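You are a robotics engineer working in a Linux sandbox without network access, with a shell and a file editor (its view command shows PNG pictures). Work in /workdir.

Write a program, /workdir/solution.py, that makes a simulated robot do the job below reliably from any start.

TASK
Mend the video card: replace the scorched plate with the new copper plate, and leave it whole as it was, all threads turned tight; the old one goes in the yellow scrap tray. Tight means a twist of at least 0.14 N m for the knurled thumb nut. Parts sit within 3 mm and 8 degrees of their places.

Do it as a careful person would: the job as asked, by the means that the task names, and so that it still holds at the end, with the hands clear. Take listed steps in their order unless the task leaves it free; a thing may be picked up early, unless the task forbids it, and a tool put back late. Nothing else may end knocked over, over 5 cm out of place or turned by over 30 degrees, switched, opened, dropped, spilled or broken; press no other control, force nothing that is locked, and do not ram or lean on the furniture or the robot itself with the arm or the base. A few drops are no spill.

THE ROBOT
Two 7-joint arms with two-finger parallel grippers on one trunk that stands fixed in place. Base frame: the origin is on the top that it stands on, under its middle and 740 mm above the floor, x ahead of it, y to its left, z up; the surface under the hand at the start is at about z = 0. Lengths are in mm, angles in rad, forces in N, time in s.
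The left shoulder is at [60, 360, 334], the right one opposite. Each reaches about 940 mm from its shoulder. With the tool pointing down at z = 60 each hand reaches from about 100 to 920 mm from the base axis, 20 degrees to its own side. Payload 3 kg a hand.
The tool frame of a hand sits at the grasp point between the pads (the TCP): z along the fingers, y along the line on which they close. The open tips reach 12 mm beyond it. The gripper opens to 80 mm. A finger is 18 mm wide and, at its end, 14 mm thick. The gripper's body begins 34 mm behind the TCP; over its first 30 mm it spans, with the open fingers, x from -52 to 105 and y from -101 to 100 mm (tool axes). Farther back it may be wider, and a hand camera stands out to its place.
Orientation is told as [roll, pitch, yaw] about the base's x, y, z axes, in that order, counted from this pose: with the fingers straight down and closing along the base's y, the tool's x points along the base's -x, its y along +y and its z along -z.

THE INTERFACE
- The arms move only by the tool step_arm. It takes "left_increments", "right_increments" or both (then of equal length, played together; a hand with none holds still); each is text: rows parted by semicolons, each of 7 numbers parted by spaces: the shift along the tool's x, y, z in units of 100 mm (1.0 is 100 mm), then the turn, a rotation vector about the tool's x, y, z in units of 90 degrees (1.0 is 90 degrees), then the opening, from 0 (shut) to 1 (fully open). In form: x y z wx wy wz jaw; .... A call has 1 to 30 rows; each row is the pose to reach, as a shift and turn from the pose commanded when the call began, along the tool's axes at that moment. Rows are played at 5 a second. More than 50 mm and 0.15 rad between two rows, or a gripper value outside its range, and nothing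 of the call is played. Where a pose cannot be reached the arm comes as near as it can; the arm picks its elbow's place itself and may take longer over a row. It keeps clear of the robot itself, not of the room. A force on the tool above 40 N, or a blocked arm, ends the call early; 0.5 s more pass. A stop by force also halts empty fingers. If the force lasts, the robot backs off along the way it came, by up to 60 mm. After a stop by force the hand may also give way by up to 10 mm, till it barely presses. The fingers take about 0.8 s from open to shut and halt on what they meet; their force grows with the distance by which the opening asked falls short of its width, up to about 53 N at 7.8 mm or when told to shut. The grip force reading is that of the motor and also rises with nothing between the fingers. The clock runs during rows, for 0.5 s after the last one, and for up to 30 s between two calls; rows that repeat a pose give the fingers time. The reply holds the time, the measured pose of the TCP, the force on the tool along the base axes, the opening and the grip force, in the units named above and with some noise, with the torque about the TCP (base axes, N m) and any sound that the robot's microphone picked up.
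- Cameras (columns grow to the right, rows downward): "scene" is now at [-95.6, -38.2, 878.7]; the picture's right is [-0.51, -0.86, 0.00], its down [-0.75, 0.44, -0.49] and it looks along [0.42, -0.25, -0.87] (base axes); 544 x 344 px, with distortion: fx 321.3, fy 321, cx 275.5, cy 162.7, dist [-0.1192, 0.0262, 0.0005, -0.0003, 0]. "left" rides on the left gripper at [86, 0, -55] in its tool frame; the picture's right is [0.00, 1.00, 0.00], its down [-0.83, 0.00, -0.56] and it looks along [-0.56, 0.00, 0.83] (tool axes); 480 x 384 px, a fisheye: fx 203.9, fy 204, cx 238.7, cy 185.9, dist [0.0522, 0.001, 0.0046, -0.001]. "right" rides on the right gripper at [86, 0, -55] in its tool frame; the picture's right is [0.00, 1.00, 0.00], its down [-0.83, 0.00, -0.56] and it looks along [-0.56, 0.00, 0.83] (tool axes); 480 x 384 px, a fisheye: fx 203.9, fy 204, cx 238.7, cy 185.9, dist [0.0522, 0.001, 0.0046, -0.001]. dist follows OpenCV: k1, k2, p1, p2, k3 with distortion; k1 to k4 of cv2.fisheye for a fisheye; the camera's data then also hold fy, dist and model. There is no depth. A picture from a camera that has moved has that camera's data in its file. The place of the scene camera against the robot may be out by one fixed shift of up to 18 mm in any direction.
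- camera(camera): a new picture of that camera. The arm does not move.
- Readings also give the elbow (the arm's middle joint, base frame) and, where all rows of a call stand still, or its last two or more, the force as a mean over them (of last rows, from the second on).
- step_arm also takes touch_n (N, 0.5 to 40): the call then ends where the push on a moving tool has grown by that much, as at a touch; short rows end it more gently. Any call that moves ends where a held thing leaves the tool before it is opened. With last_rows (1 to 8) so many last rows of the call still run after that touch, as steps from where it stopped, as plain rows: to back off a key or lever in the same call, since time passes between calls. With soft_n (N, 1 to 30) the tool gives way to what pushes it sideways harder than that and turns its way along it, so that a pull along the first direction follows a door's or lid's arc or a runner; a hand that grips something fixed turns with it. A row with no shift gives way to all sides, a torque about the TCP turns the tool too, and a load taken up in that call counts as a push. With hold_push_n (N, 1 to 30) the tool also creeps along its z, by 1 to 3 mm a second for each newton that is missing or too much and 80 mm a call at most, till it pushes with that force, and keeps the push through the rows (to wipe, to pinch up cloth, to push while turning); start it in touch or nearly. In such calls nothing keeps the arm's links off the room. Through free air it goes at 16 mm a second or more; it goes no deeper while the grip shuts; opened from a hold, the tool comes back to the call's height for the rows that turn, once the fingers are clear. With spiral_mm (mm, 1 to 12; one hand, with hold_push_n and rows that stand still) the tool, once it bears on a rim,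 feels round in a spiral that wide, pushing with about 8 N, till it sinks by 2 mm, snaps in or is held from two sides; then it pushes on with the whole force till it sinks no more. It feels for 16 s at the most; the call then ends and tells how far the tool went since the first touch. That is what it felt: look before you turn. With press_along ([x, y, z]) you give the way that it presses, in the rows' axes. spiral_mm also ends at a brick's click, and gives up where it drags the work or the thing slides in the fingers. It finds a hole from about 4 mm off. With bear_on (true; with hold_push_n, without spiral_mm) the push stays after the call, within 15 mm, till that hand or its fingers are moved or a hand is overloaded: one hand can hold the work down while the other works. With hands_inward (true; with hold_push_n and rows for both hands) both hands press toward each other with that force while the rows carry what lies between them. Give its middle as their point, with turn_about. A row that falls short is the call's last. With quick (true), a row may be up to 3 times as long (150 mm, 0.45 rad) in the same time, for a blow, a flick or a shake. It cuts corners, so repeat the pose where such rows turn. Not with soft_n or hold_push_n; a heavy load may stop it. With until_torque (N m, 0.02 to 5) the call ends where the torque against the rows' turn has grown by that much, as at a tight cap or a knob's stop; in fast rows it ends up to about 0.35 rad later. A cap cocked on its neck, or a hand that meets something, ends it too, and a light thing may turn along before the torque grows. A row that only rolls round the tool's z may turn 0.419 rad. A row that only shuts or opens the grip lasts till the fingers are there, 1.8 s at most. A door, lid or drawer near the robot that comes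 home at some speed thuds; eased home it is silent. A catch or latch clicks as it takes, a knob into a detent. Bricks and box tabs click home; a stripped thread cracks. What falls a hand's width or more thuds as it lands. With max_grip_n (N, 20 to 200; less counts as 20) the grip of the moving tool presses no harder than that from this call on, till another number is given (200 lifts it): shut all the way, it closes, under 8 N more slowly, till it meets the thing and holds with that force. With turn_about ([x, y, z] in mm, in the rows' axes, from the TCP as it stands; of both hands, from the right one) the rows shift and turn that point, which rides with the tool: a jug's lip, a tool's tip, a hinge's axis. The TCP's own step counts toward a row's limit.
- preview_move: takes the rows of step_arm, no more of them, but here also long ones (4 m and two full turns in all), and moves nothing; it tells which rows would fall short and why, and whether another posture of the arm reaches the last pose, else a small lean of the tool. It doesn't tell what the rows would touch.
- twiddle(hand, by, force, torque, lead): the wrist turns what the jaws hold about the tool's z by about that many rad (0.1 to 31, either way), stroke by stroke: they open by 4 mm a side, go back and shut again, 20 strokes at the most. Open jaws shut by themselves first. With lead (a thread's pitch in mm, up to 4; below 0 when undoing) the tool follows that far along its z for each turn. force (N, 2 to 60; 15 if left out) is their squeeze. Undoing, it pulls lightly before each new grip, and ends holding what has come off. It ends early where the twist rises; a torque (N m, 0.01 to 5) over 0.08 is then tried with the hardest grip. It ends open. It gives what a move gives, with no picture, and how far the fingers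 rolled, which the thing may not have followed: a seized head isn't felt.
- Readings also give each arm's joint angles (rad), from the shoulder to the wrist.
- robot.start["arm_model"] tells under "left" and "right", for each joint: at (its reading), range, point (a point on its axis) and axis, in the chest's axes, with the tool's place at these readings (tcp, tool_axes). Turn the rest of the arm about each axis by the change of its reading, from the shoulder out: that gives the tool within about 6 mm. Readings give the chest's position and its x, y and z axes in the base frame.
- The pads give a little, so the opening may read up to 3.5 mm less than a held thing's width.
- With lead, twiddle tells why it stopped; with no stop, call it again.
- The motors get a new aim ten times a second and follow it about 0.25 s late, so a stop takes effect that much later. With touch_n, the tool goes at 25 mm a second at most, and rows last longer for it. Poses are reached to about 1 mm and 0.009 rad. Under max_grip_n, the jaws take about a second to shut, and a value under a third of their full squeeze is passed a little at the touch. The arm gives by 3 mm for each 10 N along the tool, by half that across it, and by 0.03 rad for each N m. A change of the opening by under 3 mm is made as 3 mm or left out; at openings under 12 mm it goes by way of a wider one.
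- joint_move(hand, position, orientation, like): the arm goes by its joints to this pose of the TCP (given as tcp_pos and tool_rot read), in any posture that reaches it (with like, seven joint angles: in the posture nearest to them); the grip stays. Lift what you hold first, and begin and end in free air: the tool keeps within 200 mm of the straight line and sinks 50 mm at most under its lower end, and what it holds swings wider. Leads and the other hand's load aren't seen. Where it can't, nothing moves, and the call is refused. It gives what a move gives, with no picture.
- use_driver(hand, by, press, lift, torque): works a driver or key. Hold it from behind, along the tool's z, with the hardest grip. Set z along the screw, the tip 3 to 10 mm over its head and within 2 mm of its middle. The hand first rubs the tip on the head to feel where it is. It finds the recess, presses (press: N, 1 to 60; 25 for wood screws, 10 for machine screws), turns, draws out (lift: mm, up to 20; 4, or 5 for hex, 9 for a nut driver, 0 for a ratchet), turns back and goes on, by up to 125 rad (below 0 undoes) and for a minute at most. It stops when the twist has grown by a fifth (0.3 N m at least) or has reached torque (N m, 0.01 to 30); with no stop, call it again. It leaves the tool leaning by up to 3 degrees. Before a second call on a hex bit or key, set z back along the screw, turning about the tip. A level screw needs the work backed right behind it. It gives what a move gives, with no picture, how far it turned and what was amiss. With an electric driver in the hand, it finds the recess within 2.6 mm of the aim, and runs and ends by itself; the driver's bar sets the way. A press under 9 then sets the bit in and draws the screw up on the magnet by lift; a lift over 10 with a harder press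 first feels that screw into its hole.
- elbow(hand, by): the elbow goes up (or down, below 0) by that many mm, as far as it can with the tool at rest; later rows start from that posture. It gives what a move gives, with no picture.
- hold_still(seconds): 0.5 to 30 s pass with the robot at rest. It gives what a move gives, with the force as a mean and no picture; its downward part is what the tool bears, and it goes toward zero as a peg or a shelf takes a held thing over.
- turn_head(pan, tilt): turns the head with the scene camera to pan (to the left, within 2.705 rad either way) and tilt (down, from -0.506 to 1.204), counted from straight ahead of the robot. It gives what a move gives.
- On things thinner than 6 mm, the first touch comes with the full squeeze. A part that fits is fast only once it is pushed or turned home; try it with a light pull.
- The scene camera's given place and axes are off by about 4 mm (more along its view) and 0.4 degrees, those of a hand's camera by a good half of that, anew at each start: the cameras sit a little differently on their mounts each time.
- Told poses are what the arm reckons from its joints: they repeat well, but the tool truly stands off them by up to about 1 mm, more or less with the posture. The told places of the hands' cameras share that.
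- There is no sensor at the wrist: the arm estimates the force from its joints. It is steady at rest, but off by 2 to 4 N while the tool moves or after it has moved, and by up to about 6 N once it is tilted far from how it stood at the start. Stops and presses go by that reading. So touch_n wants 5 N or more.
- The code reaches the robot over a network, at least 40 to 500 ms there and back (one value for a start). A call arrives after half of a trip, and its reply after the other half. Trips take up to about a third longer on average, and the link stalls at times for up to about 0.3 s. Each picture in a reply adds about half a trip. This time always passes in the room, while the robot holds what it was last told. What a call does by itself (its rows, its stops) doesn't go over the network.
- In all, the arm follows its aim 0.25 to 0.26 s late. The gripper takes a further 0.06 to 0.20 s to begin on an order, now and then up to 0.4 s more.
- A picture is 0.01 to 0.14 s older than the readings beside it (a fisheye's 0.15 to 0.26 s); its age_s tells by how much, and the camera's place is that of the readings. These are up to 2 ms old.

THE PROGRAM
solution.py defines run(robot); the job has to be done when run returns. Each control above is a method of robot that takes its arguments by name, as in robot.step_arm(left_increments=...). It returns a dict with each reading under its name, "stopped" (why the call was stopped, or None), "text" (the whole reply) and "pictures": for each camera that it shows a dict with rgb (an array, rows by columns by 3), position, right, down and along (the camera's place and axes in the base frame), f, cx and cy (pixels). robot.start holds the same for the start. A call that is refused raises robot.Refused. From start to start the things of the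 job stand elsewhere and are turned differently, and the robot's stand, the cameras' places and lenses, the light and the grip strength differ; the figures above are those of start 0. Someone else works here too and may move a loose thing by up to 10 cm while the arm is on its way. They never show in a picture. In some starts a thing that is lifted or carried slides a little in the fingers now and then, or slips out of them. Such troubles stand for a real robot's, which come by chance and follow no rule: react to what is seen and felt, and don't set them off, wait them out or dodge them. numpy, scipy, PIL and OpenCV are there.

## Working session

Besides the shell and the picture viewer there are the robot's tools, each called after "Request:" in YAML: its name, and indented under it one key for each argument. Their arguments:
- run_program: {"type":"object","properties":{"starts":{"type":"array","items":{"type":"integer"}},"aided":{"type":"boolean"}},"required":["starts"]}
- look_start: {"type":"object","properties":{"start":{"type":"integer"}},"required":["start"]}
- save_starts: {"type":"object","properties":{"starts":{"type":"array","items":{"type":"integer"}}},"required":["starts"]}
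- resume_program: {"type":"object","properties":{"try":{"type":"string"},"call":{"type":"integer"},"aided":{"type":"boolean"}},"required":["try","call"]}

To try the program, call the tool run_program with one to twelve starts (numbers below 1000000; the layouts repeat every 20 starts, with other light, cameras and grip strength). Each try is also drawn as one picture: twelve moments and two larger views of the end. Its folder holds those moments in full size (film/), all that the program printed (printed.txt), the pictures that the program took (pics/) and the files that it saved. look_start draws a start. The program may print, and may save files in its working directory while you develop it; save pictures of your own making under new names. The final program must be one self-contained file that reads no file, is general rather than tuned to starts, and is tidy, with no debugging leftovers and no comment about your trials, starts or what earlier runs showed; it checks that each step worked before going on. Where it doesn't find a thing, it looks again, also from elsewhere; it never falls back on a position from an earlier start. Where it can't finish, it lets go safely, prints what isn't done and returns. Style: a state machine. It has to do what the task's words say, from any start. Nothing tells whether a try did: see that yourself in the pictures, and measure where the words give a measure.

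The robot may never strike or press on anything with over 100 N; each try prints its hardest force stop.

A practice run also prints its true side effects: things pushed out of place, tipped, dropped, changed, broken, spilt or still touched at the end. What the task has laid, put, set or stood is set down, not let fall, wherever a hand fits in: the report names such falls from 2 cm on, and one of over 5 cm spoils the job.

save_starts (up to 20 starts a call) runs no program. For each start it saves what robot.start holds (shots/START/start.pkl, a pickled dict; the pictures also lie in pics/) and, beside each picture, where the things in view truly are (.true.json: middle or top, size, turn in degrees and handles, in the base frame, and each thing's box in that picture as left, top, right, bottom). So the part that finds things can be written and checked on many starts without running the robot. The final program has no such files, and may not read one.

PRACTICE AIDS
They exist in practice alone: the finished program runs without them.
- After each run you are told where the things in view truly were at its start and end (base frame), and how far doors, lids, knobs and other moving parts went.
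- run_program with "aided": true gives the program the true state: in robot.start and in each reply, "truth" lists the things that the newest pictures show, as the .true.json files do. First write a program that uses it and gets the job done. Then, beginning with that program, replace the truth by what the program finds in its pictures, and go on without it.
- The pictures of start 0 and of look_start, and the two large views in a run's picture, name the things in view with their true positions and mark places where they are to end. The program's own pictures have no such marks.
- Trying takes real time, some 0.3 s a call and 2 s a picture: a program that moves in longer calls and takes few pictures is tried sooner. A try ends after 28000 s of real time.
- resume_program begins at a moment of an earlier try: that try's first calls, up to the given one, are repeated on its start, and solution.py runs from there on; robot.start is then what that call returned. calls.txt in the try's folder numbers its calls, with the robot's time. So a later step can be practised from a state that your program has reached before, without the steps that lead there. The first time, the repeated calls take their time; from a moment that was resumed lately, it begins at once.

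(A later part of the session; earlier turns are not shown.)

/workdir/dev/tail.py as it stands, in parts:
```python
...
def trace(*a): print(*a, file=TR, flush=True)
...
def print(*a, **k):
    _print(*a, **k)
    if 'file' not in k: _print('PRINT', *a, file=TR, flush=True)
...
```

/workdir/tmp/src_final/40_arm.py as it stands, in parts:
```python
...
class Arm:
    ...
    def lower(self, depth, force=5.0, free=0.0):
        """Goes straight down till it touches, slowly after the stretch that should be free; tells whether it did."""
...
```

```bash
cd /workdir && cat > dev/yawstat.py <<'E'
import re,glob,numpy as np,sys
def vec(s): return np.array([float(x) for x in s.replace('[',' ').replace(']',' ').split()])
rows=[]
for d in sorted(glob.glob('runs/0[345]*_start*')):
    n=int(d[5:8])
    if n not in (39,40,42,46,48,50): continue
    try: L=open(d+'/trace.txt').read().split('\n')
    except: continue
    cal=[l for l in L if l.startswith('  calibrated')]
    i0=[i for i,l in enumerate(L) if l.startswith('== UNDO')]
    if not i0: continue
    cal=[l for l in L[:i0[0]] if l.startswith('  calibrated')][-1]
    m=re.findall(r'\[[^\]]*\]',cal); card,shift=vec(m[0]),vec(m[1])
    held={'SHROUD':[],'SINK':[]}
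    for a,b in zip(L,L[1:]):
        if b.startswith('  slide') and a.startswith('  fit') and a.split()[1] in held:
            held[a.split()[1]].append(vec(re.findall(r'\[[^\]]*\]',a)[1]))
    sp=sum('spiral_mm' in l for l in L)
    st=int(d.split('start')[1])
    if held['SHROUD'] and held['SINK']:
        rows.append((st%20,st,n,card,shift,np.median(held['SHROUD'],0),np.median(held['SINK'],0)))
rows.sort(key=lambda r:r[:3])
for r in rows:
    print(r[0],r[1],r[2],'card',r[3][[0,1,5]].round(2),'shroud yaw %.2f sink yaw %.2f'%(r[5][5],r[6][5]))
E
python3 dev/yawstat.py
```

```text
0 140 46 card [ 245.41 -278.17  -90.08] shroud yaw 0.38 sink yaw -0.27
1 141 46 card [ 245.19 -281.1   -89.94] shroud yaw 0.25 sink yaw 0.28
1 161 48 card [ 244.93 -279.78  -90.24] shroud yaw 0.51 sink yaw -0.05
2 122 39 card [ 246.71 -281.14  -90.23] shroud yaw -0.04 sink yaw 0.17
2 122 40 card [ 246.78 -281.05  -90.21] shroud yaw -0.35 sink yaw 0.15
2 122 42 card [ 246.76 -280.94  -90.22] shroud yaw 0.08 sink yaw 0.23
2 162 48 card [ 244.9  -282.    -90.18] shroud yaw 0.09 sink yaw 0.29
3 143 46 card [ 247.18 -279.81  -90.09] shroud yaw -0.26 sink yaw -0.69
4 124 39 card [ 258.73  194.29 -135.19] shroud yaw -0.18 sink yaw -0.45
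4 124 40 card [ 258.6   194.25 -135.23] shroud yaw -0.03 sink yaw -0.17
4 124 42 card [ 258.66  194.23 -135.23] shroud yaw 0.17 sink yaw -0.08
5 125 39 card [195.72  70.78 -89.97] shroud yaw -0.23 sink yaw -0.02
5 125 40 card [195.78  70.96 -90.01] shroud yaw -0.07 sink yaw -0.01
5 125 42 card [195.69  70.88 -89.97] shroud yaw -0.06 sink yaw -0.06
5 165 48 card [195.08  70.38 -89.69] shroud yaw 0.12 sink yaw -0.10
6 106 40 card [ 258.59  194.93 -135.09] shroud yaw 0.00 sink yaw -0.04
6 106 46 card [ 258.6  194.9 -135.1] shroud yaw -0.19 sink yaw 0.25
6 166 48 card [ 259.33  194.49 -135.01] shroud yaw -0.06 sink yaw -0.35
7 107 40 card [194.95  70.43 -90.07] shroud yaw -0.12 sink yaw -0.03
7 107 42 card [194.97  70.25 -90.09] shroud yaw -0.28 sink yaw -0.11
8 148 46 card [195.44  69.57 -89.77] shroud yaw 0.20 sink yaw 0.00
8 148 48 card [195.5   69.59 -89.79] shroud yaw 0.01 sink yaw 0.15
9 109 39 card [ 258.78  194.36 -135.14] shroud yaw 0.38 sink yaw -0.10
9 149 46 card [ 258.08  194.2  -134.98] shroud yaw -0.04 sink yaw -0.16
10 130 39 card [ 244.73 -279.29  -89.77] shroud yaw 0.44 sink yaw 0.42
10 130 40 card [ 244.85 -279.26  -89.77] shroud yaw 0.38 sink yaw 0.08
10 130 42 card [ 244.91 -279.3   -89.75] shroud yaw 0.44 sink yaw 0.27
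11 111 40 card [ 246.3  -379.26  -90.04] shroud yaw 0.48 sink yaw 0.26
11 131 39 card [ 244.75 -379.17  -89.91] shroud yaw 0.09 sink yaw -0.13
11 131 42 card [ 244.72 -379.21  -89.92] shroud yaw -0.05 sink yaw -0.32
11 131 46 card [ 244.73 -379.26  -89.9 ] shroud yaw 0.19 sink yaw -1.12
11 131 48 card [ 244.68 -379.26  -89.9 ] shroud yaw 0.26 sink yaw -0.15
11 191 50 card [ 243.9  -380.73  -90.12] shroud yaw -0.22 sink yaw -0.44
11 211 50 card [ 243.91 -380.82  -90.1 ] shroud yaw -0.37 sink yaw -0.46
12 152 46 card [194.98  70.23 -89.99] shroud yaw -0.27 sink yaw -0.05
13 113 39 card [ 244.94 -377.87  -89.79] shroud yaw -0.07 sink yaw 0.40
13 113 40 card [ 244.82 -377.77  -89.82] shroud yaw 0.30 sink yaw 0.14
13 113 42 card [ 244.2  -379.68  -90.04] shroud yaw -0.65 sink yaw 0.28
13 173 48 card [ 246.69 -380.23  -90.04] shroud yaw 0.03 sink yaw -0.36
13 193 50 card [ 244.06 -380.13  -89.88] shroud yaw 0.07 sink yaw 0.13
14 54 40 card [ 243.22 -379.78  -90.05] shroud yaw -0.22 sink yaw -0.72
14 154 46 card [ 243.56 -378.65  -90.07] shroud yaw 0.13 sink yaw -0.44
14 174 48 card [ 246.   -378.67  -90.01] shroud yaw 0.22 sink yaw 0.31
14 194 50 card [ 243.92 -381.25  -89.85] shroud yaw -0.71 sink yaw -0.43
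15 135 39 card [  23.64 -124.95   45.05] shroud yaw -0.26 sink yaw -0.04
15 135 40 card [  23.58 -124.93   45.04] shroud yaw -0.06 sink yaw 0.07
15 135 42 card [  23.54 -124.87   45.01] shroud yaw -0.38 sink yaw -0.04
15 135 46 card [  23.65 -124.94   45.02] shroud yaw 0.20 sink yaw 0.00
15 155 48 card [  24.93 -125.94   45.26] shroud yaw -0.13 sink yaw 0.08
16 136 39 card [  96.83 -124.35   44.76] shroud yaw -0.03 sink yaw -0.13
16 136 40 card [  96.82 -124.35   44.76] shroud yaw 0.03 sink yaw -0.04
16 136 42 card [  96.84 -124.43   44.75] shroud yaw -0.14 sink yaw 0.18
16 136 46 card [  96.73 -124.33   44.74] shroud yaw 0.03 sink yaw 0.11
16 156 48 card [  95.3  -122.9    44.71] shroud yaw 0.01 sink yaw 0.05
17 57 40 card [ 246.77 -379.71  -89.83] shroud yaw -0.38 sink yaw 0.26
18 118 39 card [ 245.33 -331.38  -90.04] shroud yaw -0.50 sink yaw 0.28
18 118 42 card [ 245.24 -331.32  -90.07] shroud yaw 0.23 sink yaw 0.09
18 158 48 card [ 245.78 -328.78  -90.17] shroud yaw -0.34 sink yaw 0.22
19 119 39 card [195.84 -30.75 -90.28] shroud yaw -0.04 sink yaw -0.10
19 119 42 card [195.95 -30.72 -90.26] shroud yaw -0.10 sink yaw -0.01
19 119 46 card [195.97 -30.75 -90.27] shroud yaw -0.07 sink yaw 0.00
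19 139 39 card [195.17 -29.65 -89.79] shroud yaw 0.09 sink yaw -0.01
19 159 48 card [194.77 -28.93 -90.1 ] shroud yaw -0.20 sink yaw -0.14
```

```bash
cd /workdir && cat > dev/insstat.py <<'E'
import re,glob,numpy as np,sys
def vec(s): return np.array([float(x) for x in s.replace('[',' ').replace(']',' ').replace(',',' ').split()])
runs=[int(a) for a in sys.argv[1:]]
tot={}
for d in sorted(glob.glob('runs/0*_start*')):
    n=int(d[5:8])
    if n not in runs: continue
    try: T=open(d+'/trace.txt').read()
    except: continue
    for blk in T.split('\n== ')[1:]:
        if not blk.startswith('SEAT_COOLER'): continue
        L=blk.split('\n'); name=L[0].split()[1]
        sl=[i for i,l in enumerate(L) if "'touch_n': 7, 'max_grip_n'" in l]
        if not sl: continue
        i=sl[0]
        held=vec(re.findall(r'\[[^\]]*\]',[l for l in L[:i] if l.startswith('  slide')][-1])[0])
        mv=vec(re.findall(r'\[[^\]]*\]',[l for l in L[:i] if l.startswith('  fit')][-1])[1])
        z0=vec(re.findall(r'\[[^\]]*\]',L[i])[0])[2]
        t=[k for k,l in enumerate(L) if k>i and "'touch_n': 5" in l and 'stopped' in l]
        nset=min([k for k,l in enumerate(L) if k>i and "'touch_n': 5" in l]+[len(L)])-i-1
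        dz=z0-vec(re.findall(r'\[[^\]]*\]',L[t[0]])[0])[2] if t else -1
        sp=any('spiral_mm' in l for l in L); ok=any(l.startswith('  insert True') for l in L)
        key=(name,abs(held[0])>25); tot.setdefault(key,[]).append((dz<14,sp,ok))
        if sp or not ok: print(d[5:],name,'along %.0f'%held[0],'settles',nset,'first touch after %.0f'%dz,'spiral' if sp else '','OK' if ok else 'FAIL','seen dy %.1f dyaw %.2f'%(mv[1],mv[5]), re.findall(r'\[[^\]]*\]',L[i])[3])
for k,v in tot.items(): print(k,len(v),'top touch, spiral, ok',np.sum(v,0))
E
python3 dev/insstat.py 39 40 42 46 48 50
```

```text
042_start113 shroud along 52 settles 5 first touch after 12 spiral OK seen dy 0.9 dyaw -0.65 [ 1.21 -0.62 -1.61  2.82  2.34 -0.55 -1.2 ]
042_start119 shroud along 0 settles 5 first touch after 4 spiral FAIL seen dy 1.0 dyaw 0.01 [ 0.65 -0.01  0.53  2.86  0.02  0.3  -0.41]
042_start122 heat along 37 settles 3 first touch after 11 spiral OK seen dy 1.0 dyaw 0.23 [-0.26 -1.43  1.78  3.03  1.46  1.38 -1.66]
042_start136 heat along 2 settles 5 first touch after 3 spiral OK seen dy -0.5 dyaw 0.31 [ 0.4   0.68  1.08  2.29 -0.99  0.89 -0.15]
042_start136 shroud along -0 settles 5 first touch after 4 spiral OK seen dy -0.3 dyaw -0.14 [ 0.34  0.58  1.07  2.38 -0.89  0.66 -0.25]
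046_start131 shroud along 37 settles 0 first touch after 42 spiral OK seen dy -0.9 dyaw 0.19 [-1.84  0.41  1.51  2.81  2.59 -0.42 -1.37]
046_start136 heat along 1 settles 1 first touch after 4 spiral FAIL seen dy -0.4 dyaw 0.04 [ 0.39  0.68  1.09  2.3  -1.    0.89 -0.15]
046_start136 heat along 2 settles 5 first touch after 4 spiral OK seen dy -0.5 dyaw 0.22 [ 0.53  0.55  0.95  2.31 -0.85  0.78 -0.24]
046_start136 shroud along -0 settles 0 first touch after 4 spiral OK seen dy -0.5 dyaw 0.02 [ 0.44  0.5   0.98  2.4  -0.77  0.6  -0.33]
046_start141 heat along 14 settles 5 first touch after 4 spiral OK seen dy -0.3 dyaw 0.31 [-1.36 -0.45  1.81  2.77 -2.5  -0.43  1.42]
046_start143 heat along 37 settles 5 first touch after 4 spiral OK seen dy 1.1 dyaw -0.69 [-0.26 -1.4   1.77  3.03  1.45  1.34 -1.65]
046_start143 shroud along 50 settles 3 first touch after 4 spiral OK seen dy 0.9 dyaw -0.27 [-0.25 -1.25  1.65  3.03  1.34  1.22 -1.61]
048_start155 heat along 14 settles 5 first touch after 4 spiral OK seen dy -1.6 dyaw 0.08 [ 0.08 -0.27  1.68  2.81 -2.61 -0.22  0.47]
048_start155 shroud along -0 settles 5 first touch after 8 spiral OK seen dy -1.9 dyaw -0.13 [-0.37 -0.23  1.91  2.74 -2.54 -0.39  0.18]
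048_start156 shroud along 24 settles 5 first touch after 5 spiral OK seen dy -0.3 dyaw -0.02 [ 0.42  0.73  1.14  2.24 -1.    0.97 -0.12]
048_start158 heat along 37 settles 5 first touch after 4 spiral OK seen dy 0.5 dyaw 0.35 [-1.35 -0.53  1.82  2.76 -2.55 -0.45  1.47]
048_start158 shroud along 50 settles 5 first touch after 4 spiral OK seen dy 0.7 dyaw -0.34 [-1.22 -0.6   1.64  2.79 -2.38 -0.55  1.28]
048_start162 heat along 37 settles 1 first touch after 7 spiral OK seen dy 0.6 dyaw 0.29 [-0.18 -1.69  1.85  3.03  1.56  1.63 -1.66]
048_start166 heat along 14 settles 5 first touch after 4 spiral OK seen dy 0.9 dyaw -0.37 [-0.57 -0.76  1.51  2.99  1.45  0.97  0.37]
048_start166 shroud along 0 settles 1 first touch after 4 spiral OK seen dy 0.7 dyaw -0.03 [-0.33 -1.06  1.58  3.02  1.51  1.06 -2.55]
048_start173 heat along 38 settles 5 first touch after 4 spiral OK seen dy 1.4 dyaw -0.49 [ 1.32 -0.64 -1.69  2.82  2.32 -0.5  -1.15]
048_start173 shroud along 50 settles 3 first touch after 4 spiral OK seen dy 1.2 dyaw 0.19 [-0.12  0.17 -0.66  2.78 -2.52 -0.49 -2.94]
048_start174 heat along 38 settles 5 first touch after 11 spiral OK seen dy 0.6 dyaw 0.45 [-1.75  0.5   1.31  2.77  2.62 -0.42 -1.51]
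048_start174 shroud along 37 settles 0 first touch after 3 spiral FAIL seen dy 1.3 dyaw 0.21 [-1.83  0.42  1.51  2.82  2.56 -0.43 -1.33]
050_start191 shroud along 50 settles 0 first touch after 5 spiral OK seen dy -0.9 dyaw -0.19 [-0.26  0.15 -0.52  2.78 -2.57 -0.48 -2.88]
050_start194 heat along 43 settles 4 first touch after 26 spiral OK seen dy -0.6 dyaw -0.44 [-0.54  0.15 -0.15  2.8  -2.64 -0.37 -2.75]
050_start194 shroud along 49 settles 5 first touch after 4 spiral OK seen dy -0.5 dyaw -0.71 [-0.27  0.15 -0.51  2.78 -2.57 -0.47 -2.89]
050_start211 heat along 43 settles 1 first touch after 35 spiral OK seen dy -0.9 dyaw -0.41 [-0.54  0.15 -0.16  2.8  -2.63 -0.37 -2.76]
050_start211 shroud along 50 settles 5 first touch after 6 spiral OK seen dy -0.7 dyaw -0.37 [-0.27  0.16 -0.52  2.78 -2.56 -0.48 -2.91]
('heat', np.False_) 21 top touch, spiral, ok [ 6  6 20]
('shroud', np.False_) 20 top touch, spiral, ok [ 6  6 19]
('heat', np.True_) 19 top touch, spiral, ok [ 6  8 19]
('shroud', np.True_) 21 top touch, spiral, ok [ 8  9 20]
```

```bash
cd /workdir && cat > dev/inserr.py <<'E'
import re,glob,numpy as np,sys,pickle
def vec(s): return np.array([float(x) for x in s.replace('[',' ').replace(']',' ').replace(',',' ').split()])
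def B(l): return [vec(x) for x in re.findall(r'\[[^\]]*\]',l)]
runs=[int(a) for a in sys.argv[1:]]
R=[]
for d in sorted(glob.glob('runs/0*_start*')):
    n=int(d[5:8])
    if n not in runs: continue
    try: T=open(d+'/trace.txt').read()
    except: continue
    blks=T.split('\n== ')[1:]
    # true card centre: nuts in first UNDO picture
    try:
        l=[l for l in [b for b in blks if b.startswith('PARK_COOLER shroud')][0].split('\n') if 'picture' in l][0]
    except: continue
    true_c=np.mean(B(l),0)[:2]
    for blk in blks:
        if not blk.startswith('SEAT_COOLER'): continue
        L=blk.split('\n'); name=L[0].split()[1]
        sl=[i for i,l in enumerate(L) if "'touch_n': 7, 'max_grip_n'" in l]
        if not sl: continue
        i=sl[0]
        held=B([l for l in L[:i] if l.startswith('  slide')][-1])[0]
        seen,mv=B([l for l in L[:i] if l.startswith('  fit')][-1])
        k=[k for k,l in enumerate(L[:i]) if 'picture' in l][-1]
        items=[s for s in L[k].split('picture')[1].split(';') if (('shroud' in s) if name=='shroud' else ('sink' in s or 'fan' in s))]
        if len(items)!=(1 if name=='shroud' else 3): continue
        tp=np.mean([B(s)[0] for s in items],0)[:2]
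        tool_pic=B([l for l in L[:k] if ' rows' in l or 'joint_move' in l][-1])[0]
        j=min([k for k,l in enumerate(L) if k>i and "'touch_n': 5" in l]+[len(L)])
        if j==len(L): continue
        tool_ready,rot_ready=B(L[j-1])[:2]; tool_touch,rot_touch=B(L[j])[:2]; rot_pic=B([l for l in L[:k] if ' rows' in l or 'joint_move' in l][-1])[1]
        yaw=np.radians(seen[5]); M=np.array([[np.cos(yaw),np.sin(yaw)],[-np.sin(yaw),np.cos(yaw)]])
        err=M@(tp+(tool_ready-tool_pic)[:2]-true_c)
        drift=M@(tool_touch-tool_ready)[:2]
        top='stopped' in L[j]
        R.append((*err,*mv[:2],*drift,top))
        print('%-13s %-6s along %3.0f'%(d[5:],name,held[0]),'true err at ready',err.round(1),'seen',mv[[0,1,5]].round(1),'drift',drift.round(1),'dyaw %.2f'%np.degrees(rot_touch[2]-rot_ready[2]),'settles',j-i-1,'TOP' if top else '')
R=np.array(R); print(len(R),'std err',R[:,:2].std(0),'corr',np.corrcoef(R[:,0],R[:,2])[0,1],np.corrcoef(R[:,1],R[:,3])[0,1], np.polyfit(R[:,3],R[:,1],1),'std seen',R[:,2:4].std(0))
E
python3 dev/inserr.py 39 40 42 46 48 50
```

```text
042_start107  heat   along   1 true err at ready [-1.2  0.1] seen [-0.3  0.4 -0.1] drift [ 0.4 -0.4] dyaw 0.11 settles 5 
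042_start107  shroud along  -0 true err at ready [0.2 0.3] seen [ 0.3  0.5 -0.2] drift [0.1 0.3] dyaw 0.00 settles 5 
042_start113  heat   along  43 true err at ready [-1.  -0.4] seen [-1.6  0.5  0.3] drift [ 0.4 -0.2] dyaw 0.11 settles 0 
042_start113  shroud along  52 true err at ready [1.4 0.4] seen [-0.3  0.9 -0.6] drift [-0.7 -0.3] dyaw 0.00 settles 5 TOP
042_start118  heat   along  54 true err at ready [ 0.9 -0.9] seen [ 0.3 -0.2  0.1] drift [-0.1  0.3] dyaw 0.00 settles 5 
042_start118  shroud along  52 true err at ready [-0.5 -0.4] seen [-0.2  0.3  0.5] drift [0.4 0.4] dyaw -0.52 settles 5 
042_start119  heat   along   2 true err at ready [0.1 0.4] seen [ 0.6  0.9 -0. ] drift [ 0.5 -0.1] dyaw -0.23 settles 5 
042_start119  shroud along   0 true err at ready [-0.3  0.5] seen [-0.3  1.   0. ] drift [-0.4  0.9] dyaw 0.00 settles 5 TOP
042_start119  shroud along  -0 true err at ready [0.5 0.7] seen [ 0.3  1.1 -0.2] drift [-0.3 -0.2] dyaw 0.00 settles 0 
042_start122  heat   along  37 true err at ready [0.5 1. ] seen [-0.2  1.   0.2] drift [-0.4 -0.5] dyaw 0.23 settles 3 TOP
042_start122  shroud along  50 true err at ready [0.3 1. ] seen [-0.2  0.5  0. ] drift [-0.4 -0.7] dyaw 0.00 settles 5 
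042_start124  heat   along  14 true err at ready [0.3 1.2] seen [-0.6  0.4 -0.1] drift [ 0.1 -0.5] dyaw -0.40 settles 5 
042_start124  shroud along  -0 true err at ready [-0.1  0.5] seen [-0.2  0.5  0.2] drift [-0.1 -0.6] dyaw 0.00 settles 5 
042_start125  heat   along   2 true err at ready [-0.2  0.4] seen [-0.1  0.  -0.1] drift [0.1 0.2] dyaw -0.23 settles 5 
042_start125  shroud along   0 true err at ready [0.6 0.3] seen [ 0.1  0.4 -0.1] drift [ 0.1 -0.2] dyaw 0.11 settles 5 
042_start130  heat   along  38 true err at ready [-0.1 -0.5] seen [ 0.1 -0.2  0.3] drift [0.4 0.2] dyaw 0.00 settles 1 
042_start130  shroud along  50 true err at ready [-0.2 -1. ] seen [-0.3 -0.2  0.4] drift [-0.2 -0.1] dyaw 0.00 settles 0 
042_start131  heat   along  43 true err at ready [-0.5 -0.8] seen [-0.4 -0.6 -0.3] drift [0.4 0. ] dyaw 0.00 settles 4 
042_start131  shroud along  50 true err at ready [-0.1 -0.7] seen [ 0.3 -0.8  0. ] drift [-0.2  0.4] dyaw 0.00 settles 1 
042_start135  heat   along  14 true err at ready [-0.9 -0. ] seen [-0.4 -0.1 -0.1] drift [0.8 0.1] dyaw 0.00 settles 5 
042_start135  shroud along  15 true err at ready [-1.  -0.2] seen [-1.1 -0.2 -0.4] drift [-0.1  0.5] dyaw 0.00 settles 2 
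042_start136  heat   along   2 true err at ready [ 0.8 -2.7] seen [-0.5 -0.5  0.3] drift [0. 0.] dyaw 0.00 settles 5 TOP
042_start136  shroud along  -0 true err at ready [ 1.  -2.3] seen [ 0.3 -0.3 -0.1] drift [ 0.1 -0.1] dyaw 0.00 settles 5 TOP
046_start106  heat   along   2 true err at ready [-0.  -0.7] seen [-0.  -0.5  0.4] drift [0.6 0.4] dyaw 0.00 settles 5 
046_start106  shroud along   0 true err at ready [-0.1 -0.5] seen [-0.3  0.1 -0.2] drift [-0.2  0.2] dyaw 0.00 settles 4 
046_start119  heat   along   1 true err at ready [0.2 0.9] seen [ 0.8  0.6 -0. ] drift [ 0.2 -0.3] dyaw 0.00 settles 5 
046_start119  shroud along  -0 true err at ready [-0.1  1.4] seen [-0.   1.  -0.1] drift [-0.3 -0.5] dyaw 0.00 settles 4 
046_start131  heat   along  43 true err at ready [ 2.3 51.7] seen [-0.2  0.1 -1.2] drift [-0.8  0.1] dyaw 0.17 settles 5 
046_start131  shroud along  37 true err at ready [-0.7 -1.3] seen [ 0.4 -0.9  0.2] drift [0.  0.3] dyaw -0.11 settles 0 
046_start135  heat   along  14 true err at ready [-0.2 -0.8] seen [-0.7 -0.3 -0.1] drift [-0.2 -0.4] dyaw 0.00 settles 0 
046_start135  shroud along  15 true err at ready [-0.4 -0.6] seen [-1.  -0.4  0.2] drift [-0.1  0.1] dyaw 0.00 settles 3 
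046_start136  heat   along   1 true err at ready [ 0.9 -2.3] seen [-0.1 -0.4  0. ] drift [0.2 0.2] dyaw 0.00 settles 1 TOP
046_start136  heat   along   2 true err at ready [ 0.3 -1.9] seen [-0.7 -0.5  0.2] drift [-0.6 -1. ] dyaw 0.00 settles 5 TOP
046_start136  shroud along  -0 true err at ready [ 1.2 -2.4] seen [-0.  -0.5  0. ] drift [-0.3 -0. ] dyaw 0.00 settles 0 TOP
046_start140  heat   along  37 true err at ready [ 0.5 -0.1] seen [ 0.7  0.8 -0.3] drift [ 0.2 -0.1] dyaw -0.11 settles 2 
046_start140  shroud along  50 true err at ready [-1.1 -0. ] seen [-0.6  0.5  0.4] drift [ 0.3 -0.2] dyaw -0.11 settles 0 
046_start141  heat   along  14 true err at ready [ 1.  -1.2] seen [ 1.4 -0.3  0.3] drift [-0.2 -0.2] dyaw 0.00 settles 5 TOP
046_start141  shroud along  50 true err at ready [0.4 0. ] seen [0.4 0.6 0.2] drift [0.2 0.2] dyaw 0.00 settles 5 
046_start143  heat   along  37 true err at ready [0.8 1. ] seen [ 0.5  1.1 -0.7] drift [-0.1 -0.2] dyaw 0.00 settles 5 TOP
046_start143  shroud along  50 true err at ready [1.7 1.6] seen [ 1.3  0.9 -0.3] drift [0.2 0.1] dyaw -0.11 settles 3 TOP
046_start148  heat   along   2 true err at ready [-0.1  0.6] seen [0.  0.4 0. ] drift [0. 0.] dyaw 0.00 settles 5 
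046_start148  shroud along  -0 true err at ready [-0.5 -0.4] seen [0.1 0.4 0.2] drift [0.1 0.5] dyaw 0.00 settles 4 
046_start149  heat   along   2 true err at ready [0.6 0.2] seen [ 0.5 -0.1 -0.2] drift [-0.2  0.1] dyaw 0.11 settles 5 
046_start149  shroud along   0 true err at ready [0.6 0.4] seen [0.2 0.2 0. ] drift [-0.4 -0.3] dyaw 0.00 settles 5 
046_start152  heat   along   1 true err at ready [-0.7 -0.4] seen [-0.2 -0.1 -0. ] drift [0.1 0.3] dyaw 0.00 settles 5 
046_start152  shroud along  -0 true err at ready [-0.1  0.1] seen [ 0.4  0.3 -0.3] drift [-0.2 -0.1] dyaw 0.00 settles 5 
046_start154  heat   along  43 true err at ready [-0.2 -1.6] seen [-0.3 -0.7 -0.4] drift [0.4 0.3] dyaw 0.11 settles 5 
046_start154  shroud along  49 true err at ready [ 0.4 -2. ] seen [ 0.2 -1.1  0.1] drift [-0.1  0.2] dyaw 0.00 settles 1 
048_start131  heat   along  44 true err at ready [-0.4  0.2] seen [ 0.2 -0.9 -0.1] drift [ 0.4 -0.5] dyaw 0.00 settles 5 
048_start131  shroud along  50 true err at ready [-0.8 -1.1] seen [ 0.2 -1.   0.3] drift [0.3 0.4] dyaw 0.00 settles 5 
048_start148  heat   along   2 true err at ready [-0.5 -0.2] seen [-0.2  0.4  0.2] drift [-0.1  0. ] dyaw 0.00 settles 0 
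048_start148  shroud along   0 true err at ready [ 0.2 -0.2] seen [0.1 0.6 0. ] drift [0.  0.8] dyaw -0.11 settles 5 
048_start155  heat   along  14 true err at ready [ 0.  -1.6] seen [-0.  -1.6  0.1] drift [-0.2 -0.6] dyaw 0.00 settles 5 TOP
048_start155  shroud along  -0 true err at ready [ 0.8 -1.8] seen [ 0.9 -1.8 -0.1] drift [-0.6  0. ] dyaw 0.00 settles 5 TOP
048_start156  heat   along  14 true err at ready [ 0.1 -0.2] seen [-0.2 -0.5  0. ] drift [0.1 0.1] dyaw 0.00 settles 5 
048_start156  shroud along  24 true err at ready [0.9 0.3] seen [ 0.6 -0.4 -0. ] drift [-0.1 -0.6] dyaw 0.00 settles 5 TOP
048_start158  heat   along  37 true err at ready [-2.2 -0.2] seen [-2.   0.5  0.4] drift [ 0.2 -0.1] dyaw 0.00 settles 5 TOP
048_start158  shroud along  50 true err at ready [-1.7 -0.4] seen [-2.2  0.7 -0.3] drift [-0.3 -0.6] dyaw 0.11 settles 5 TOP
048_start159  heat   along   2 true err at ready [-0.3 -0.6] seen [-0.1 -0.6 -0.1] drift [-0.1  0.2] dyaw 0.00 settles 5 
048_start159  shroud along  -0 true err at ready [ 0.8 -0.2] seen [ 0.4 -0.9 -0.2] drift [ 0.1 -0.2] dyaw 0.00 settles 5 
048_start161  heat   along  37 true err at ready [-0.1 -1.5] seen [ 1.  -1.4 -0. ] drift [-0.1  0.4] dyaw 0.00 settles 0 
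048_start161  shroud along  50 true err at ready [ 0.7 -0.3] seen [ 0.9 -1.1  0.5] drift [-0.1 -0.1] dyaw 0.06 settles 5 
048_start162  heat   along  37 true err at ready [ 1.5 -0. ] seen [1.2 0.6 0.3] drift [-0.2 -0.2] dyaw -0.11 settles 1 TOP
048_start162  shroud along  50 true err at ready [-0.2 -0.6] seen [0.2 0.1 0.1] drift [0.3 0.1] dyaw 0.00 settles 5 
048_start165  heat   along   2 true err at ready [ 0.1 -0.2] seen [ 0.1 -0.1 -0. ] drift [0.2 0.2] dyaw 0.00 settles 3 
048_start165  shroud along   0 true err at ready [ 0.4 -1.1] seen [ 0.2 -0.   0.1] drift [-0.1  0.6] dyaw 0.00 settles 5 
048_start166  heat   along  14 true err at ready [-1.7  0.3] seen [-0.4  1.  -0.4] drift [0.3 0.1] dyaw 0.00 settles 5 TOP
048_start166  shroud along   0 true err at ready [-2.3  1.6] seen [-0.7  0.7 -0. ] drift [-0.3  0.1] dyaw 0.00 settles 1 TOP
048_start173  heat   along  38 true err at ready [0.9 1.7] seen [ 1.9  1.4 -0.5] drift [ 0.2 -0.1] dyaw 0.06 settles 5 TOP
048_start173  shroud along  50 true err at ready [-2.8  0.6] seen [-1.3  1.2  0.2] drift [0.2 0.4] dyaw 0.00 settles 3 TOP
048_start174  heat   along  38 true err at ready [-0.6 -0. ] seen [-0.4  0.6  0.4] drift [ 0.3 -0.5] dyaw -0.11 settles 5 TOP
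048_start174  shroud along  37 true err at ready [-2.7  0.7] seen [-1.9  1.3  0.2] drift [ 0.2 -0.3] dyaw 0.00 settles 0 TOP
048_start174  shroud along  37 true err at ready [-0.8 -0. ] seen [0.2 1.6 0.4] drift [0.4 0.2] dyaw 0.00 settles 5 
050_start191  heat   along  43 true err at ready [-1.  -1.9] seen [-0.2 -1.  -0.4] drift [0.3 0.5] dyaw 0.00 settles 5 
050_start191  shroud along  50 true err at ready [ 1.1 -1.9] seen [ 1.5 -0.9 -0.2] drift [-0.   0.8] dyaw 0.29 settles 0 TOP
050_start193  heat   along  37 true err at ready [-0.9 -1.1] seen [-0.7 -0.9  0.2] drift [0.1 0.1] dyaw -0.11 settles 5 
050_start193  shroud along  50 true err at ready [ 0.9 -1.5] seen [ 0.4 -0.7  0.1] drift [-0.2  0. ] dyaw 0.00 settles 5 
050_start194  heat   along  43 true err at ready [ 0.1 -0.4] seen [-0.1 -0.6 -0.4] drift [-0.1  0.8] dyaw 0.00 settles 4 
050_start194  shroud along  49 true err at ready [ 0.8 -0.1] seen [ 1.7 -0.5 -0.7] drift [-0.2  0.5] dyaw 0.11 settles 5 TOP
050_start211  heat   along  43 true err at ready [ 0.  -1.5] seen [-0.1 -0.9 -0.4] drift [-0.   0.7] dyaw 0.11 settles 1 
050_start211  shroud along  50 true err at ready [ 1.  -1.2] seen [ 1.  -0.6 -0.4] drift [0.1 0.3] dyaw 0.29 settles 5 TOP
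81 std err [0.93749619 5.82682641] corr 0.6952976372555101 0.14033332023785103 [1.0920784  0.28958993] std seen [0.74389983 0.74875384]
```

```bash
cd /workdir && cat > dev/inserr2.py <<'E'
exec(open('/workdir/dev/inserr.py').read().replace("        print('%-13s","        0 and print('%-13s").replace("R.append((*err,*mv[:2],*drift,top))","""
        pk=[b for b in blks if b.startswith('PARK_COOLER shroud')][0].split('\\n')
        kk=[k for k,l in enumerate(pk) if l.startswith('  fit SHROUD')][0]
        p0,m0=B(pk[kk]); yaw0=B([l for l in pk[:kk] if ' rows' in l][-1])[1][2]
        same=np.cos(yaw0-rot_pic[2])>0
        pk=[b for b in blks if b.startswith('PARK_COOLER heat')][0].split('\\n')
        kk=[k for k,l in enumerate(pk) if l.startswith('  fit SINK')][0]
        p1,m1=B(pk[kk]); yaw1=B([l for l in pk[:kk] if ' rows' in l][-1])[1][2]
        same1=np.cos(yaw1-rot_pic[2])>0
        sg=np.cos(np.radians(p0[5]-seen[5]))
        if abs(err[1])<9: R.append((*err,*mv[:2],*drift,top,*(m0[:2]*sg),same,*(m1[:2]*sg),same1,name=='shroud',mv[2]*np.sign(np.cos(rot_pic[2]-yaw))))
""".replace('\n        pk','\n        pk',1).lstrip('\n').lstrip()))
np.set_printoptions(precision=2,suppress=True)
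for a in (0,1):
    e=R[:,a]; s=R[:,2+a]
    print('axis',a,'rms now %.2f'%np.sqrt((e**2).mean()),'minus seen %.2f'%np.sqrt(((e-s)**2).mean()),'slope %.2f'%np.polyfit(s,e,1)[0])
    for nm,col,sm in (('shroud view',7,9),('sink view',10,12)):
      for same in (1,0):
        m=R[:,sm]==same
        if m.sum()<4: continue
        X=np.c_[s,R[:,col+a]][m]; c=np.linalg.lstsq(X,e[m],rcond=None)[0]
        print('   ',nm,'same' if same else 'opposite',m.sum(),'coef',c,'rms %.2f'%np.sqrt(((e[m]-X@c)**2).mean()),'vs %.2f'%np.sqrt(((e-s)[m]**2).mean()),'unit %.2f'%np.sqrt(((e-s+R[:,col+a])[m]**2).mean()))
r0=np.hypot(R[:,0],R[:,1]); r1=np.hypot(R[:,0]-R[:,2],R[:,1]-R[:,3])
for lo,hi in ((0,.7),(.7,1.1),(1.1,1.5),(1.5,2),(2,9)):
    m=(r0>=lo)&(r0<hi); print(lo,hi,m.sum(),'top share %.2f'%R[m,6].mean(),'after',((r1>=lo)&(r1<hi)).sum())
E
python3 dev/inserr2.py 39 40 42 46 48 50
```

```text
80 std err [0.90562131 0.98184996] corr 0.7329786581649618 0.7372887161368323 [ 0.96097001 -0.35059584] std seen [0.74822273 0.75330853]
axis 0 rms now 0.91 minus seen 0.62 slope 0.89
    shroud view same 67 coef [ 0.9  -0.57] rms 0.47 vs 0.63 unit 0.57
    shroud view opposite 13 coef [1.2  0.11] rms 0.59 vs 0.60 unit 0.98
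    sink view same 73 coef [ 0.92 -0.76] rms 0.43 vs 0.62 unit 0.45
    sink view opposite 7 coef [ 1.32 -1.29] rms 0.29 vs 0.71 unit 0.36
axis 1 rms now 1.04 minus seen 0.75 slope 0.96
    shroud view same 67 coef [ 0.93 -0.91] rms 0.52 vs 0.79 unit 0.53
    shroud view opposite 13 coef [ 0.99 -0.27] rms 0.44 vs 0.47 unit 0.62
    sink view same 73 coef [ 1.01 -0.83] rms 0.50 vs 0.76 unit 0.52
    sink view opposite 7 coef [ 1.5  -0.97] rms 0.57 vs 0.69 unit 0.62
0 0.7 25 top share 0.08 after 36
0.7 1.1 18 top share 0.11 after 28
1.1 1.5 13 top share 0.23 after 7
1.5 2 12 top share 0.75 after 5
2 9 12 top share 0.83 after 4
```

```bash
cd /workdir && cat >> dev/inserr2.py <<'E'
for nm,m in (('shroud',R[:,13]==1),('sink',R[:,13]==0)):
    E=(R[:,:2]-R[:,2:4])[m]; a,b=R[m,7:9],R[m,10:12]
    f=lambda x:np.sqrt((x**2).mean(0))
    print(nm,'seen only',f(E),'shroud view',f(E+a),'sink view',f(E+b),'0.8 sink',f(E+.8*b),'mean',f(E+(a+b)/2), 'max',np.hypot(*(E+b).T).max(), np.hypot(*(E+(a+b)/2).T).max())
E
python3 dev/inserr2.py 39 40 42 46 48 50 | tail -2
cat > dev/yaw2.py <<'E'
import re,glob,numpy as np
def vec(s): return np.array([float(x) for x in s.replace('[',' ').replace(']',' ').replace(',',' ').split()])
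def B(l): return [vec(x) for x in re.findall(r'\[[^\]]*\]',l)]
D={'SHROUD':[],'SINK':[]}
for d in sorted(glob.glob('runs/0[345]*_start*')):
    if int(d[5:8]) not in (39,40,42,46,48,50): continue
    try: L=open(d+'/trace.txt').read().split('\n')
    except: continue
    i0=[i for i,l in enumerate(L) if l.startswith('== UNDO')]
    if not i0: continue
    cy=B([l for l in L[:i0[0]] if l.startswith('  calibrated')][-1])[0][5]; cerr=(cy+22.5)%45-22.5
    for p,a,b in zip(L,L[1:],L[2:]):
        if b.startswith('  slide') and a.startswith('  fit') and a.split()[1] in D and 'picture' in p:
            k=a.split()[1]; m=re.search(k.lower()+r' \[[^\]]*\] y(\S+) t(\d+)',p)
            if not m or int(m[2])>1: continue
            seen,mv=B(a)
            if np.abs(seen[3:5]).max()>2: continue
            e=(float(m[1])-(seen[5]-mv[5])+90)%180-90   # true - believed
            if abs(e)<3: D[k].append((e+cerr,mv[5],e))
for k,v in D.items():
    v=np.array(v); print(k,len(v),'rms now %.2f'%np.sqrt((v[:,0]**2).mean()),'minus seen %.2f'%np.sqrt(((v[:,0]-v[:,1])**2).mean()),'slope %.2f'%np.polyfit(v[:,1],v[:,0],1)[0],'(rounding 0.29)')
E
python3 dev/yaw2.py
```

```text
shroud seen only [0.66 0.77] shroud view [0.62 0.52] sink view [0.49 0.52] 0.8 sink [0.48 0.52] mean [0.5 0.5] max 1.490202593017715 1.4205769362367444
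sink seen only [0.59 0.73] shroud view [0.68 0.57] sink view [0.39 0.53] 0.8 sink [0.37 0.5 ] mean [0.5  0.53] max 1.4757575631895483 1.375541795408453
SHROUD 199 rms now 0.39 minus seen 0.28 slope 0.92 (rounding 0.29)
SINK 194 rms now 0.38 minus seen 0.31 slope 0.73 (rounding 0.29)
```

```bash
cd /workdir && for s in 048_start174 050_start194 048_start156 046_start148; do grep -A7 "'touch_n': 7, 'max_grip_n': 200" runs/$s/trace.txt | cut -c1-110 | tail -17; echo; done; sed -n 1,112p src/10_geometry.py
```

```text
   #327 t773 r rows3 {'touch_n': 7, 'max_grip_n': 200} [246.1, -416.9, 100.4] [0.0, 0.202, -1.573] F [0.3, 0.5
   #328 t774 r rows8 {'touch_n': 5.0} [245.8, -417.1, 97.2] [0.0, 0.202, -1.573] F [1.5, -1.0, 3.0] Mz -0.14 w
   #329 t781 r rows3 {'hold_push_n': 5.0, 'spiral_mm': 3.0} [244.7, -421.2, 74.7] [0.007, 0.309, -1.572] F [3.
   #330 t783 r rows9 {'touch_n': 14, 'max_grip_n': 200} [244.9, -421.3, 114.2] [0.007, 0.309, -1.572] F [1.2, 
   #331 picture 38 sink [245.0, -381.0, 30.0] y-90.0 t0; fan [245.0, -347.0, 42.0] y-90.0 t0; fan [245.0, -413
  fit SHROUD 1 [ 246.23 -381.35  115.96    4.45    3.94  -89.99] q1.00 moved [-1.75  1.21 -0.28 -0.07 -0.73  0
  slide 2.01 [ 36.94   0.     9.85   0.   168.37   0.  ]
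PRINT Trouble at "put the heat sink and the shroud back": the shroud does not go into its place.
--
   #364 t836 r rows3 {'touch_n': 7, 'max_grip_n': 200} [245.5, -417.0, 100.9] [0.0, 0.197, -1.567] F [0.4, -2.
   #365 t837 r rows3  [246.1, -417.4, 101.7] [0.0, 0.197, -1.576] F [-0.1, -0.6, 0.7] Mz -0.04 w 57.3 [ 1.31 -
   #366 t838 r rows3  [246.1, -417.1, 100.5] [0.0, 0.195, -1.576] F [-0.6, -1.8, -0.6] Mz -0.02 w 57.3 [ 1.32 
   #367 t840 r rows3  [246.2, -417.0, 100.8] [0.0, 0.195, -1.567] F [1.2, -1.7, -0.4] Mz -0.14 w 57.3 [ 1.32 -
   #368 t841 r rows3  [246.3, -416.9, 100.8] [0.0, 0.195, -1.567] F [2.1, -1.6, -0.6] Mz 0.0 w 57.3 [ 1.32 -0.
   #369 t842 r rows3  [245.2, -416.5, 100.9] [0.005, 0.203, -1.574] F [3.2, 0.9, 1.6] Mz 0.13 w 57.3 [ 1.29 -0
   #370 t844 r rows8 {'touch_n': 5.0} [245.4, -416.9, 89.3] [0.005, 0.201, -1.574] F [1.4, -0.7, 0.6] Mz 0.07 
   #371 t847 r rows8 {'touch_n': 5.0} [245.8, -416.9, 64.7] [0.005, 0.201, -1.574] F [1.6, -1.2, -0.3] Mz 0.04

   #336 t782 r rows3 {'touch_n': 7, 'max_grip_n': 200} [244.2, -423.3, 86.9] [0.0, 0.196, -1.569] F [0.6, -0.7
   #337 t784 r rows3  [244.2, -423.1, 86.8] [0.0, 0.197, -1.569] F [0.3, -1.0, -1.4] Mz 0.06 w 57.6 [-0.54  0.
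   #338 t785 r rows3  [243.6, -423.5, 87.9] [0.0, 0.197, -1.569] F [-0.7, -0.4, -2.4] Mz 0.17 w 57.6 [-0.54  0
   #339 t786 r rows3  [243.8, -423.4, 87.2] [0.0, 0.206, -1.569] F [0.2, 0.0, -2.6] Mz 0.06 w 57.6 [-0.56  0.1
   #340 t788 r rows3  [243.8, -423.4, 87.3] [0.0, 0.199, -1.569] F [0.2, 0.2, -2.5] Mz -0.01 w 57.6 [-0.55  0.
   #341 t790 r rows8 {'touch_n': 5.0} [244.6, -423.3, 75.2] [0.0, 0.199, -1.569] F [0.4, 0.0, -3.1] Mz 0.14 w 
   #342 t792 r rows9 {'touch_n': 5.0} [244.5, -422.9, 61.4] [0.0, 0.199, -1.569] F [-0.3, -0.5, -2.1] Mz -0.08
   #343 t813 r rows3 {'hold_push_n': 5.0, 'spiral_mm': 3.0} [245.3, -422.5, 39.3] [-0.007, 0.213, -1.571] F [-
--
   #366 t850 r rows3 {'touch_n': 7, 'max_grip_n': 200} [243.5, -432.3, 101.5] [-0.002, 0.248, -1.571] F [-0.3,
   #367 t852 r rows3  [243.9, -432.7, 101.1] [-0.002, 0.248, -1.571] F [1.5, -0.4, 0.3] Mz 0.16 w 57.3 [-0.27 
   #368 t853 r rows3  [244.7, -432.1, 102.0] [0.0, 0.248, -1.562] F [-0.5, -1.4, 0.9] Mz 0.16 w 57.3 [-0.27  0
   #369 t854 r rows3  [244.3, -432.8, 101.3] [0.0, 0.248, -1.571] F [-0.1, -0.8, 0.1] Mz 0.19 w 57.3 [-0.27  0
   #370 t856 r rows3  [243.4, -432.1, 101.3] [0.0, 0.248, -1.571] F [-0.1, -1.3, -2.1] Mz 0.02 w 57.3 [-0.27  
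   #371 t858 r rows3  [243.9, -432.8, 101.6] [0.0, 0.248, -1.571] F [2.0, 1.0, 0.2] Mz -0.08 w 57.3 [-0.27  0.
   #372 t859 r rows8 {'touch_n': 5.0} [244.4, -432.6, 97.5] [0.002, 0.248, -1.569] F [0.5, 1.2, 1.8] Mz 0.2 w 
   #373 t868 r rows3 {'hold_push_n': 5.0, 'spiral_mm': 3.0} [244.9, -432.4, 54.8] [-0.007, 0.25, -1.565] F [0.

   #402 t956 l rows3 {'touch_n': 7, 'max_grip_n': 200} [87.3, -131.6, 87.6] [0.002, 0.199, -2.361] F [-3.0, 1.
   #403 t958 l rows3  [86.9, -130.6, 87.4] [0.002, 0.199, -2.361] F [-1.1, 1.1, -1.5] Mz 0.06 w 57.7 [ 0.42  0
   #404 t960 l rows3  [87.3, -131.7, 87.5] [0.002, 0.199, -2.361] F [-1.3, 0.6, -2.4] Mz 0.04 w 57.7 [ 0.43  0
   #405 t961 l rows3  [86.4, -130.8, 87.1] [-0.005, 0.204, -2.363] F [-0.5, 1.6, -1.3] Mz -0.02 w 57.7 [ 0.43 
   #406 t963 l rows3  [86.9, -131.5, 86.8] [0.002, 0.197, -2.361] F [-1.5, 0.4, -2.5] Mz -0.01 w 57.7 [ 0.43  
   #407 t964 l rows3  [86.9, -131.7, 88.0] [-0.004, 0.203, -2.365] F [-1.4, 1.2, -1.3] Mz -0.04 w 57.7 [ 0.43 
   #408 t967 l rows8 {'touch_n': 5.0} [86.9, -131.5, 75.2] [-0.004, 0.203, -2.365] F [-3.3, 0.4, -1.4] Mz -0.1
   #409 t970 l rows9 {'touch_n': 5.0} [87.4, -131.5, 48.0] [-0.004, 0.203, -2.363] F [-3.1, 1.3, -1.4] Mz 0.0 
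--
   #458 t1069 l rows3 {'touch_n': 7, 'max_grip_n': 200} [78.2, -140.5, 101.3] [0.004, 0.152, -2.364] F [-2.7, 
   #459 t1071 l rows3  [77.4, -140.7, 100.5] [0.004, 0.152, -2.364] F [-1.7, 0.3, 0.2] Mz -0.13 w 57.3 [ 0.42 
   #460 t1072 l rows3  [77.8, -140.6, 101.5] [-0.002, 0.145, -2.356] F [-2.0, 1.5, -1.1] Mz 0.07 w 57.3 [ 0.41
   #461 t1074 l rows3  [77.7, -140.7, 101.2] [-0.009, 0.148, -2.365] F [-0.3, 0.4, 0.7] Mz 0.05 w 57.3 [ 0.42 
   #462 t1076 l rows3  [77.2, -139.9, 100.8] [0.003, 0.15, -2.363] F [-2.0, 0.2, 0.9] Mz 0.03 w 57.3 [ 0.42  0
   #463 t1077 l rows3  [77.2, -140.0, 101.3] [-0.002, 0.154, -2.358] F [-1.7, 1.3, -0.5] Mz 0.02 w 57.3 [ 0.42
   #464 t1079 l rows8 {'touch_n': 5.0} [77.6, -140.5, 96.3] [-0.002, 0.154, -2.358] F [-1.1, 1.4, 0.5] Mz 0.07
   #465 t1089 l rows3 {'hold_push_n': 5.0, 'spiral_mm': 3.5} [78.4, -142.3, 54.5] [-0.002, 0.152, -2.358] F [-

   #212 t422 l rows3 {'touch_n': 7, 'max_grip_n': 200} [194.7, 69.3, 86.6] [0.002, 0.152, -1.565] F [-0.9, -1.
   #213 t424 l rows3  [195.7, 69.5, 86.1] [0.002, 0.152, -1.565] F [-2.9, -2.6, -1.6] Mz -0.1 w 57.7 [ 0.45 -0
   #214 t425 l rows3  [195.6, 69.9, 86.1] [0.002, 0.152, -1.565] F [-2.7, -1.9, -1.8] Mz -0.06 w 57.7 [ 0.45 -
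   #215 t426 l rows3  [195.3, 69.4, 85.8] [-0.005, 0.152, -1.573] F [-2.4, -3.9, -2.3] Mz -0.11 w 57.7 [ 0.45 
   #216 t428 l rows3  [195.2, 69.5, 86.2] [-0.005, 0.152, -1.573] F [-3.4, -1.8, -2.0] Mz -0.08 w 57.7 [ 0.45 
   #217 t429 l rows3  [195.8, 69.9, 86.4] [0.003, 0.152, -1.564] F [-2.4, -1.6, -1.3] Mz -0.02 w 57.7 [ 0.45 -
   #218 t431 l rows8 {'touch_n': 5.0} [195.8, 69.9, 74.3] [0.003, 0.152, -1.564] F [-1.0, -1.4, -2.8] Mz -0.11
   #219 t434 l rows9 {'touch_n': 5.0} [195.8, 69.4, 46.6] [0.001, 0.152, -1.564] F [-2.7, -2.4, -1.1] Mz -0.05
--
   #241 t469 l rows3 {'touch_n': 7, 'max_grip_n': 200} [195.7, 69.6, 99.0] [0.003, -0.003, 1.572] F [-0.7, -2.
   #242 t470 l rows3  [195.7, 68.8, 98.7] [-0.005, -0.003, 1.574] F [-0.5, -1.0, -0.5] Mz 0.04 w 57.1 [ 0.44  
   #243 t472 l rows3  [194.7, 69.1, 99.2] [0.005, -0.004, 1.576] F [-2.0, -4.6, -1.4] Mz -0.01 w 57.1 [ 0.42  
   #244 t473 l rows3  [195.4, 69.6, 99.0] [-0.005, -0.001, 1.574] F [-1.3, -2.5, -0.6] Mz -0.03 w 57.1 [ 0.43 
   #245 t474 l rows3  [195.2, 69.3, 99.1] [0.004, -0.002, 1.574] F [-1.6, -2.6, 0.0] Mz -0.1 w 57.1 [ 0.42  0.
   #246 t476 l rows8 {'touch_n': 5.0} [195.7, 69.2, 87.3] [0.004, -0.002, 1.574] F [0.1, -0.8, 0.0] Mz 0.05 w 
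   #247 t479 l rows8 {'touch_n': 5.0} [195.3, 69.4, 62.3] [0.004, -0.002, 1.574] F [-0.4, -2.0, -1.8] Mz -0.04
   #248 t481 l rows9 {'touch_n': 5.0} [195.3, 69.1, 52.7] [0.004, -0.002, 1.574] F [-0.5, -1.6, 1.7] Mz -0.07 

"""Mends a video card: swaps the scorched plate under its cooler for the new copper plate.

Lengths are in mm, angles in rad, forces in N. A pose is a 4 x 4 matrix in the base frame.
"""
import contextlib
import copy
import dataclasses
import enum
import itertools
import math

import cv2
import numpy as np
from scipy.sparse.csgraph import dijkstra
from scipy.spatial.transform import Rotation

# ----------------------------------------------------------------------------- geometry

FINGERS_DOWN = np.diag([-1.0, 1.0, -1.0, 1.0])
inv = np.linalg.inv
norm = np.linalg.norm


def wrap(angle, period=2 * math.pi):
    return (angle + period / 2) % period - period / 2


def pose(position=(0, 0, 0), turn=(0, 0, 0)):
    matrix = np.eye(4)
    matrix[:3, :3] = Rotation.from_rotvec(np.asarray(turn, float)).as_matrix()
    matrix[:3, 3] = position
    return matrix


def level(x, y, z=0.0, yaw=0.0):
    return pose((x, y, z), (0, 0, yaw))


def shifted(matrix, x=0.0, y=0.0, z=0.0):
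    return level(x, y, z) @ matrix


def at_height(matrix, z):
    return shifted(matrix, z=z - matrix[2, 3])


def yaw_of(matrix):
    return math.atan2(matrix[1, 0], matrix[0, 0])


def tilt_of(matrix):
    return math.acos(min(1.0, abs(matrix[2, 2])))


def turn_of(matrix):
    return Rotation.from_matrix(matrix[:3, :3]).as_rotvec()


def carry(matrix, points):
    """Points given in the frame of a pose, in the frame that the pose is given in."""
    return np.asarray(points, float) @ matrix[:3, :3].T + matrix[:3, 3]


def carry_each(matrices, points):
    return np.array([carry(matrix, points) for matrix in matrices])


def gap(a, b):
    """Distance and angle between two poses."""
    between = inv(a) @ b
    return norm(between[:3, 3]), norm(turn_of(between))


def blend(a, b, share):
    between = inv(a) @ b
    return a @ pose(between[:3, 3] * share, turn_of(between) * share)


def densify(path, step, turn_step):
    """The poses after the first along a path, no more than a step apart."""
    poses = []
    for a, b in zip(path, path[1:]):
        distance, angle = gap(a, b)
        count = max(1, math.ceil(distance / step - 1e-6), math.ceil(angle / turn_step - 1e-6))
        poses += [blend(a, b, i / count) for i in range(1, count + 1)]
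    return poses


def grid(xs, ys, z=0.0):
    return np.stack(np.broadcast_arrays(*np.meshgrid(xs, ys), z), -1)


class Box:
    """A solid block, given by the pose of the middle of its top and its size.

    Its pieces (x, y, z, length, width, height), smaller blocks in its frame, give its shape more closely.
    """

    def __init__(self, top, size, pieces=None):
        self.half = np.array(size, float) / 2
        self.to_box = inv(top @ level(0, 0, -self.half[2]))
        self.top = top[2, 3] + np.abs(top[2, :2]) @ self.half[:2]
        self.pieces = [self] if pieces is None else [Box(top @ level(*piece[:3]), piece[3:]) for piece in pieces]

    def distance(self, points):
        beyond = np.abs(carry(self.to_box, points)) - self.half
        return norm(np.maximum(beyond, 0), axis=-1) + np.minimum(beyond.max(-1), 0)

    def ground_distance(self, points):
        return norm(np.maximum(np.abs(carry(self.to_box, points)[..., :2]) - self.half[:2], 0), axis=-1)
```

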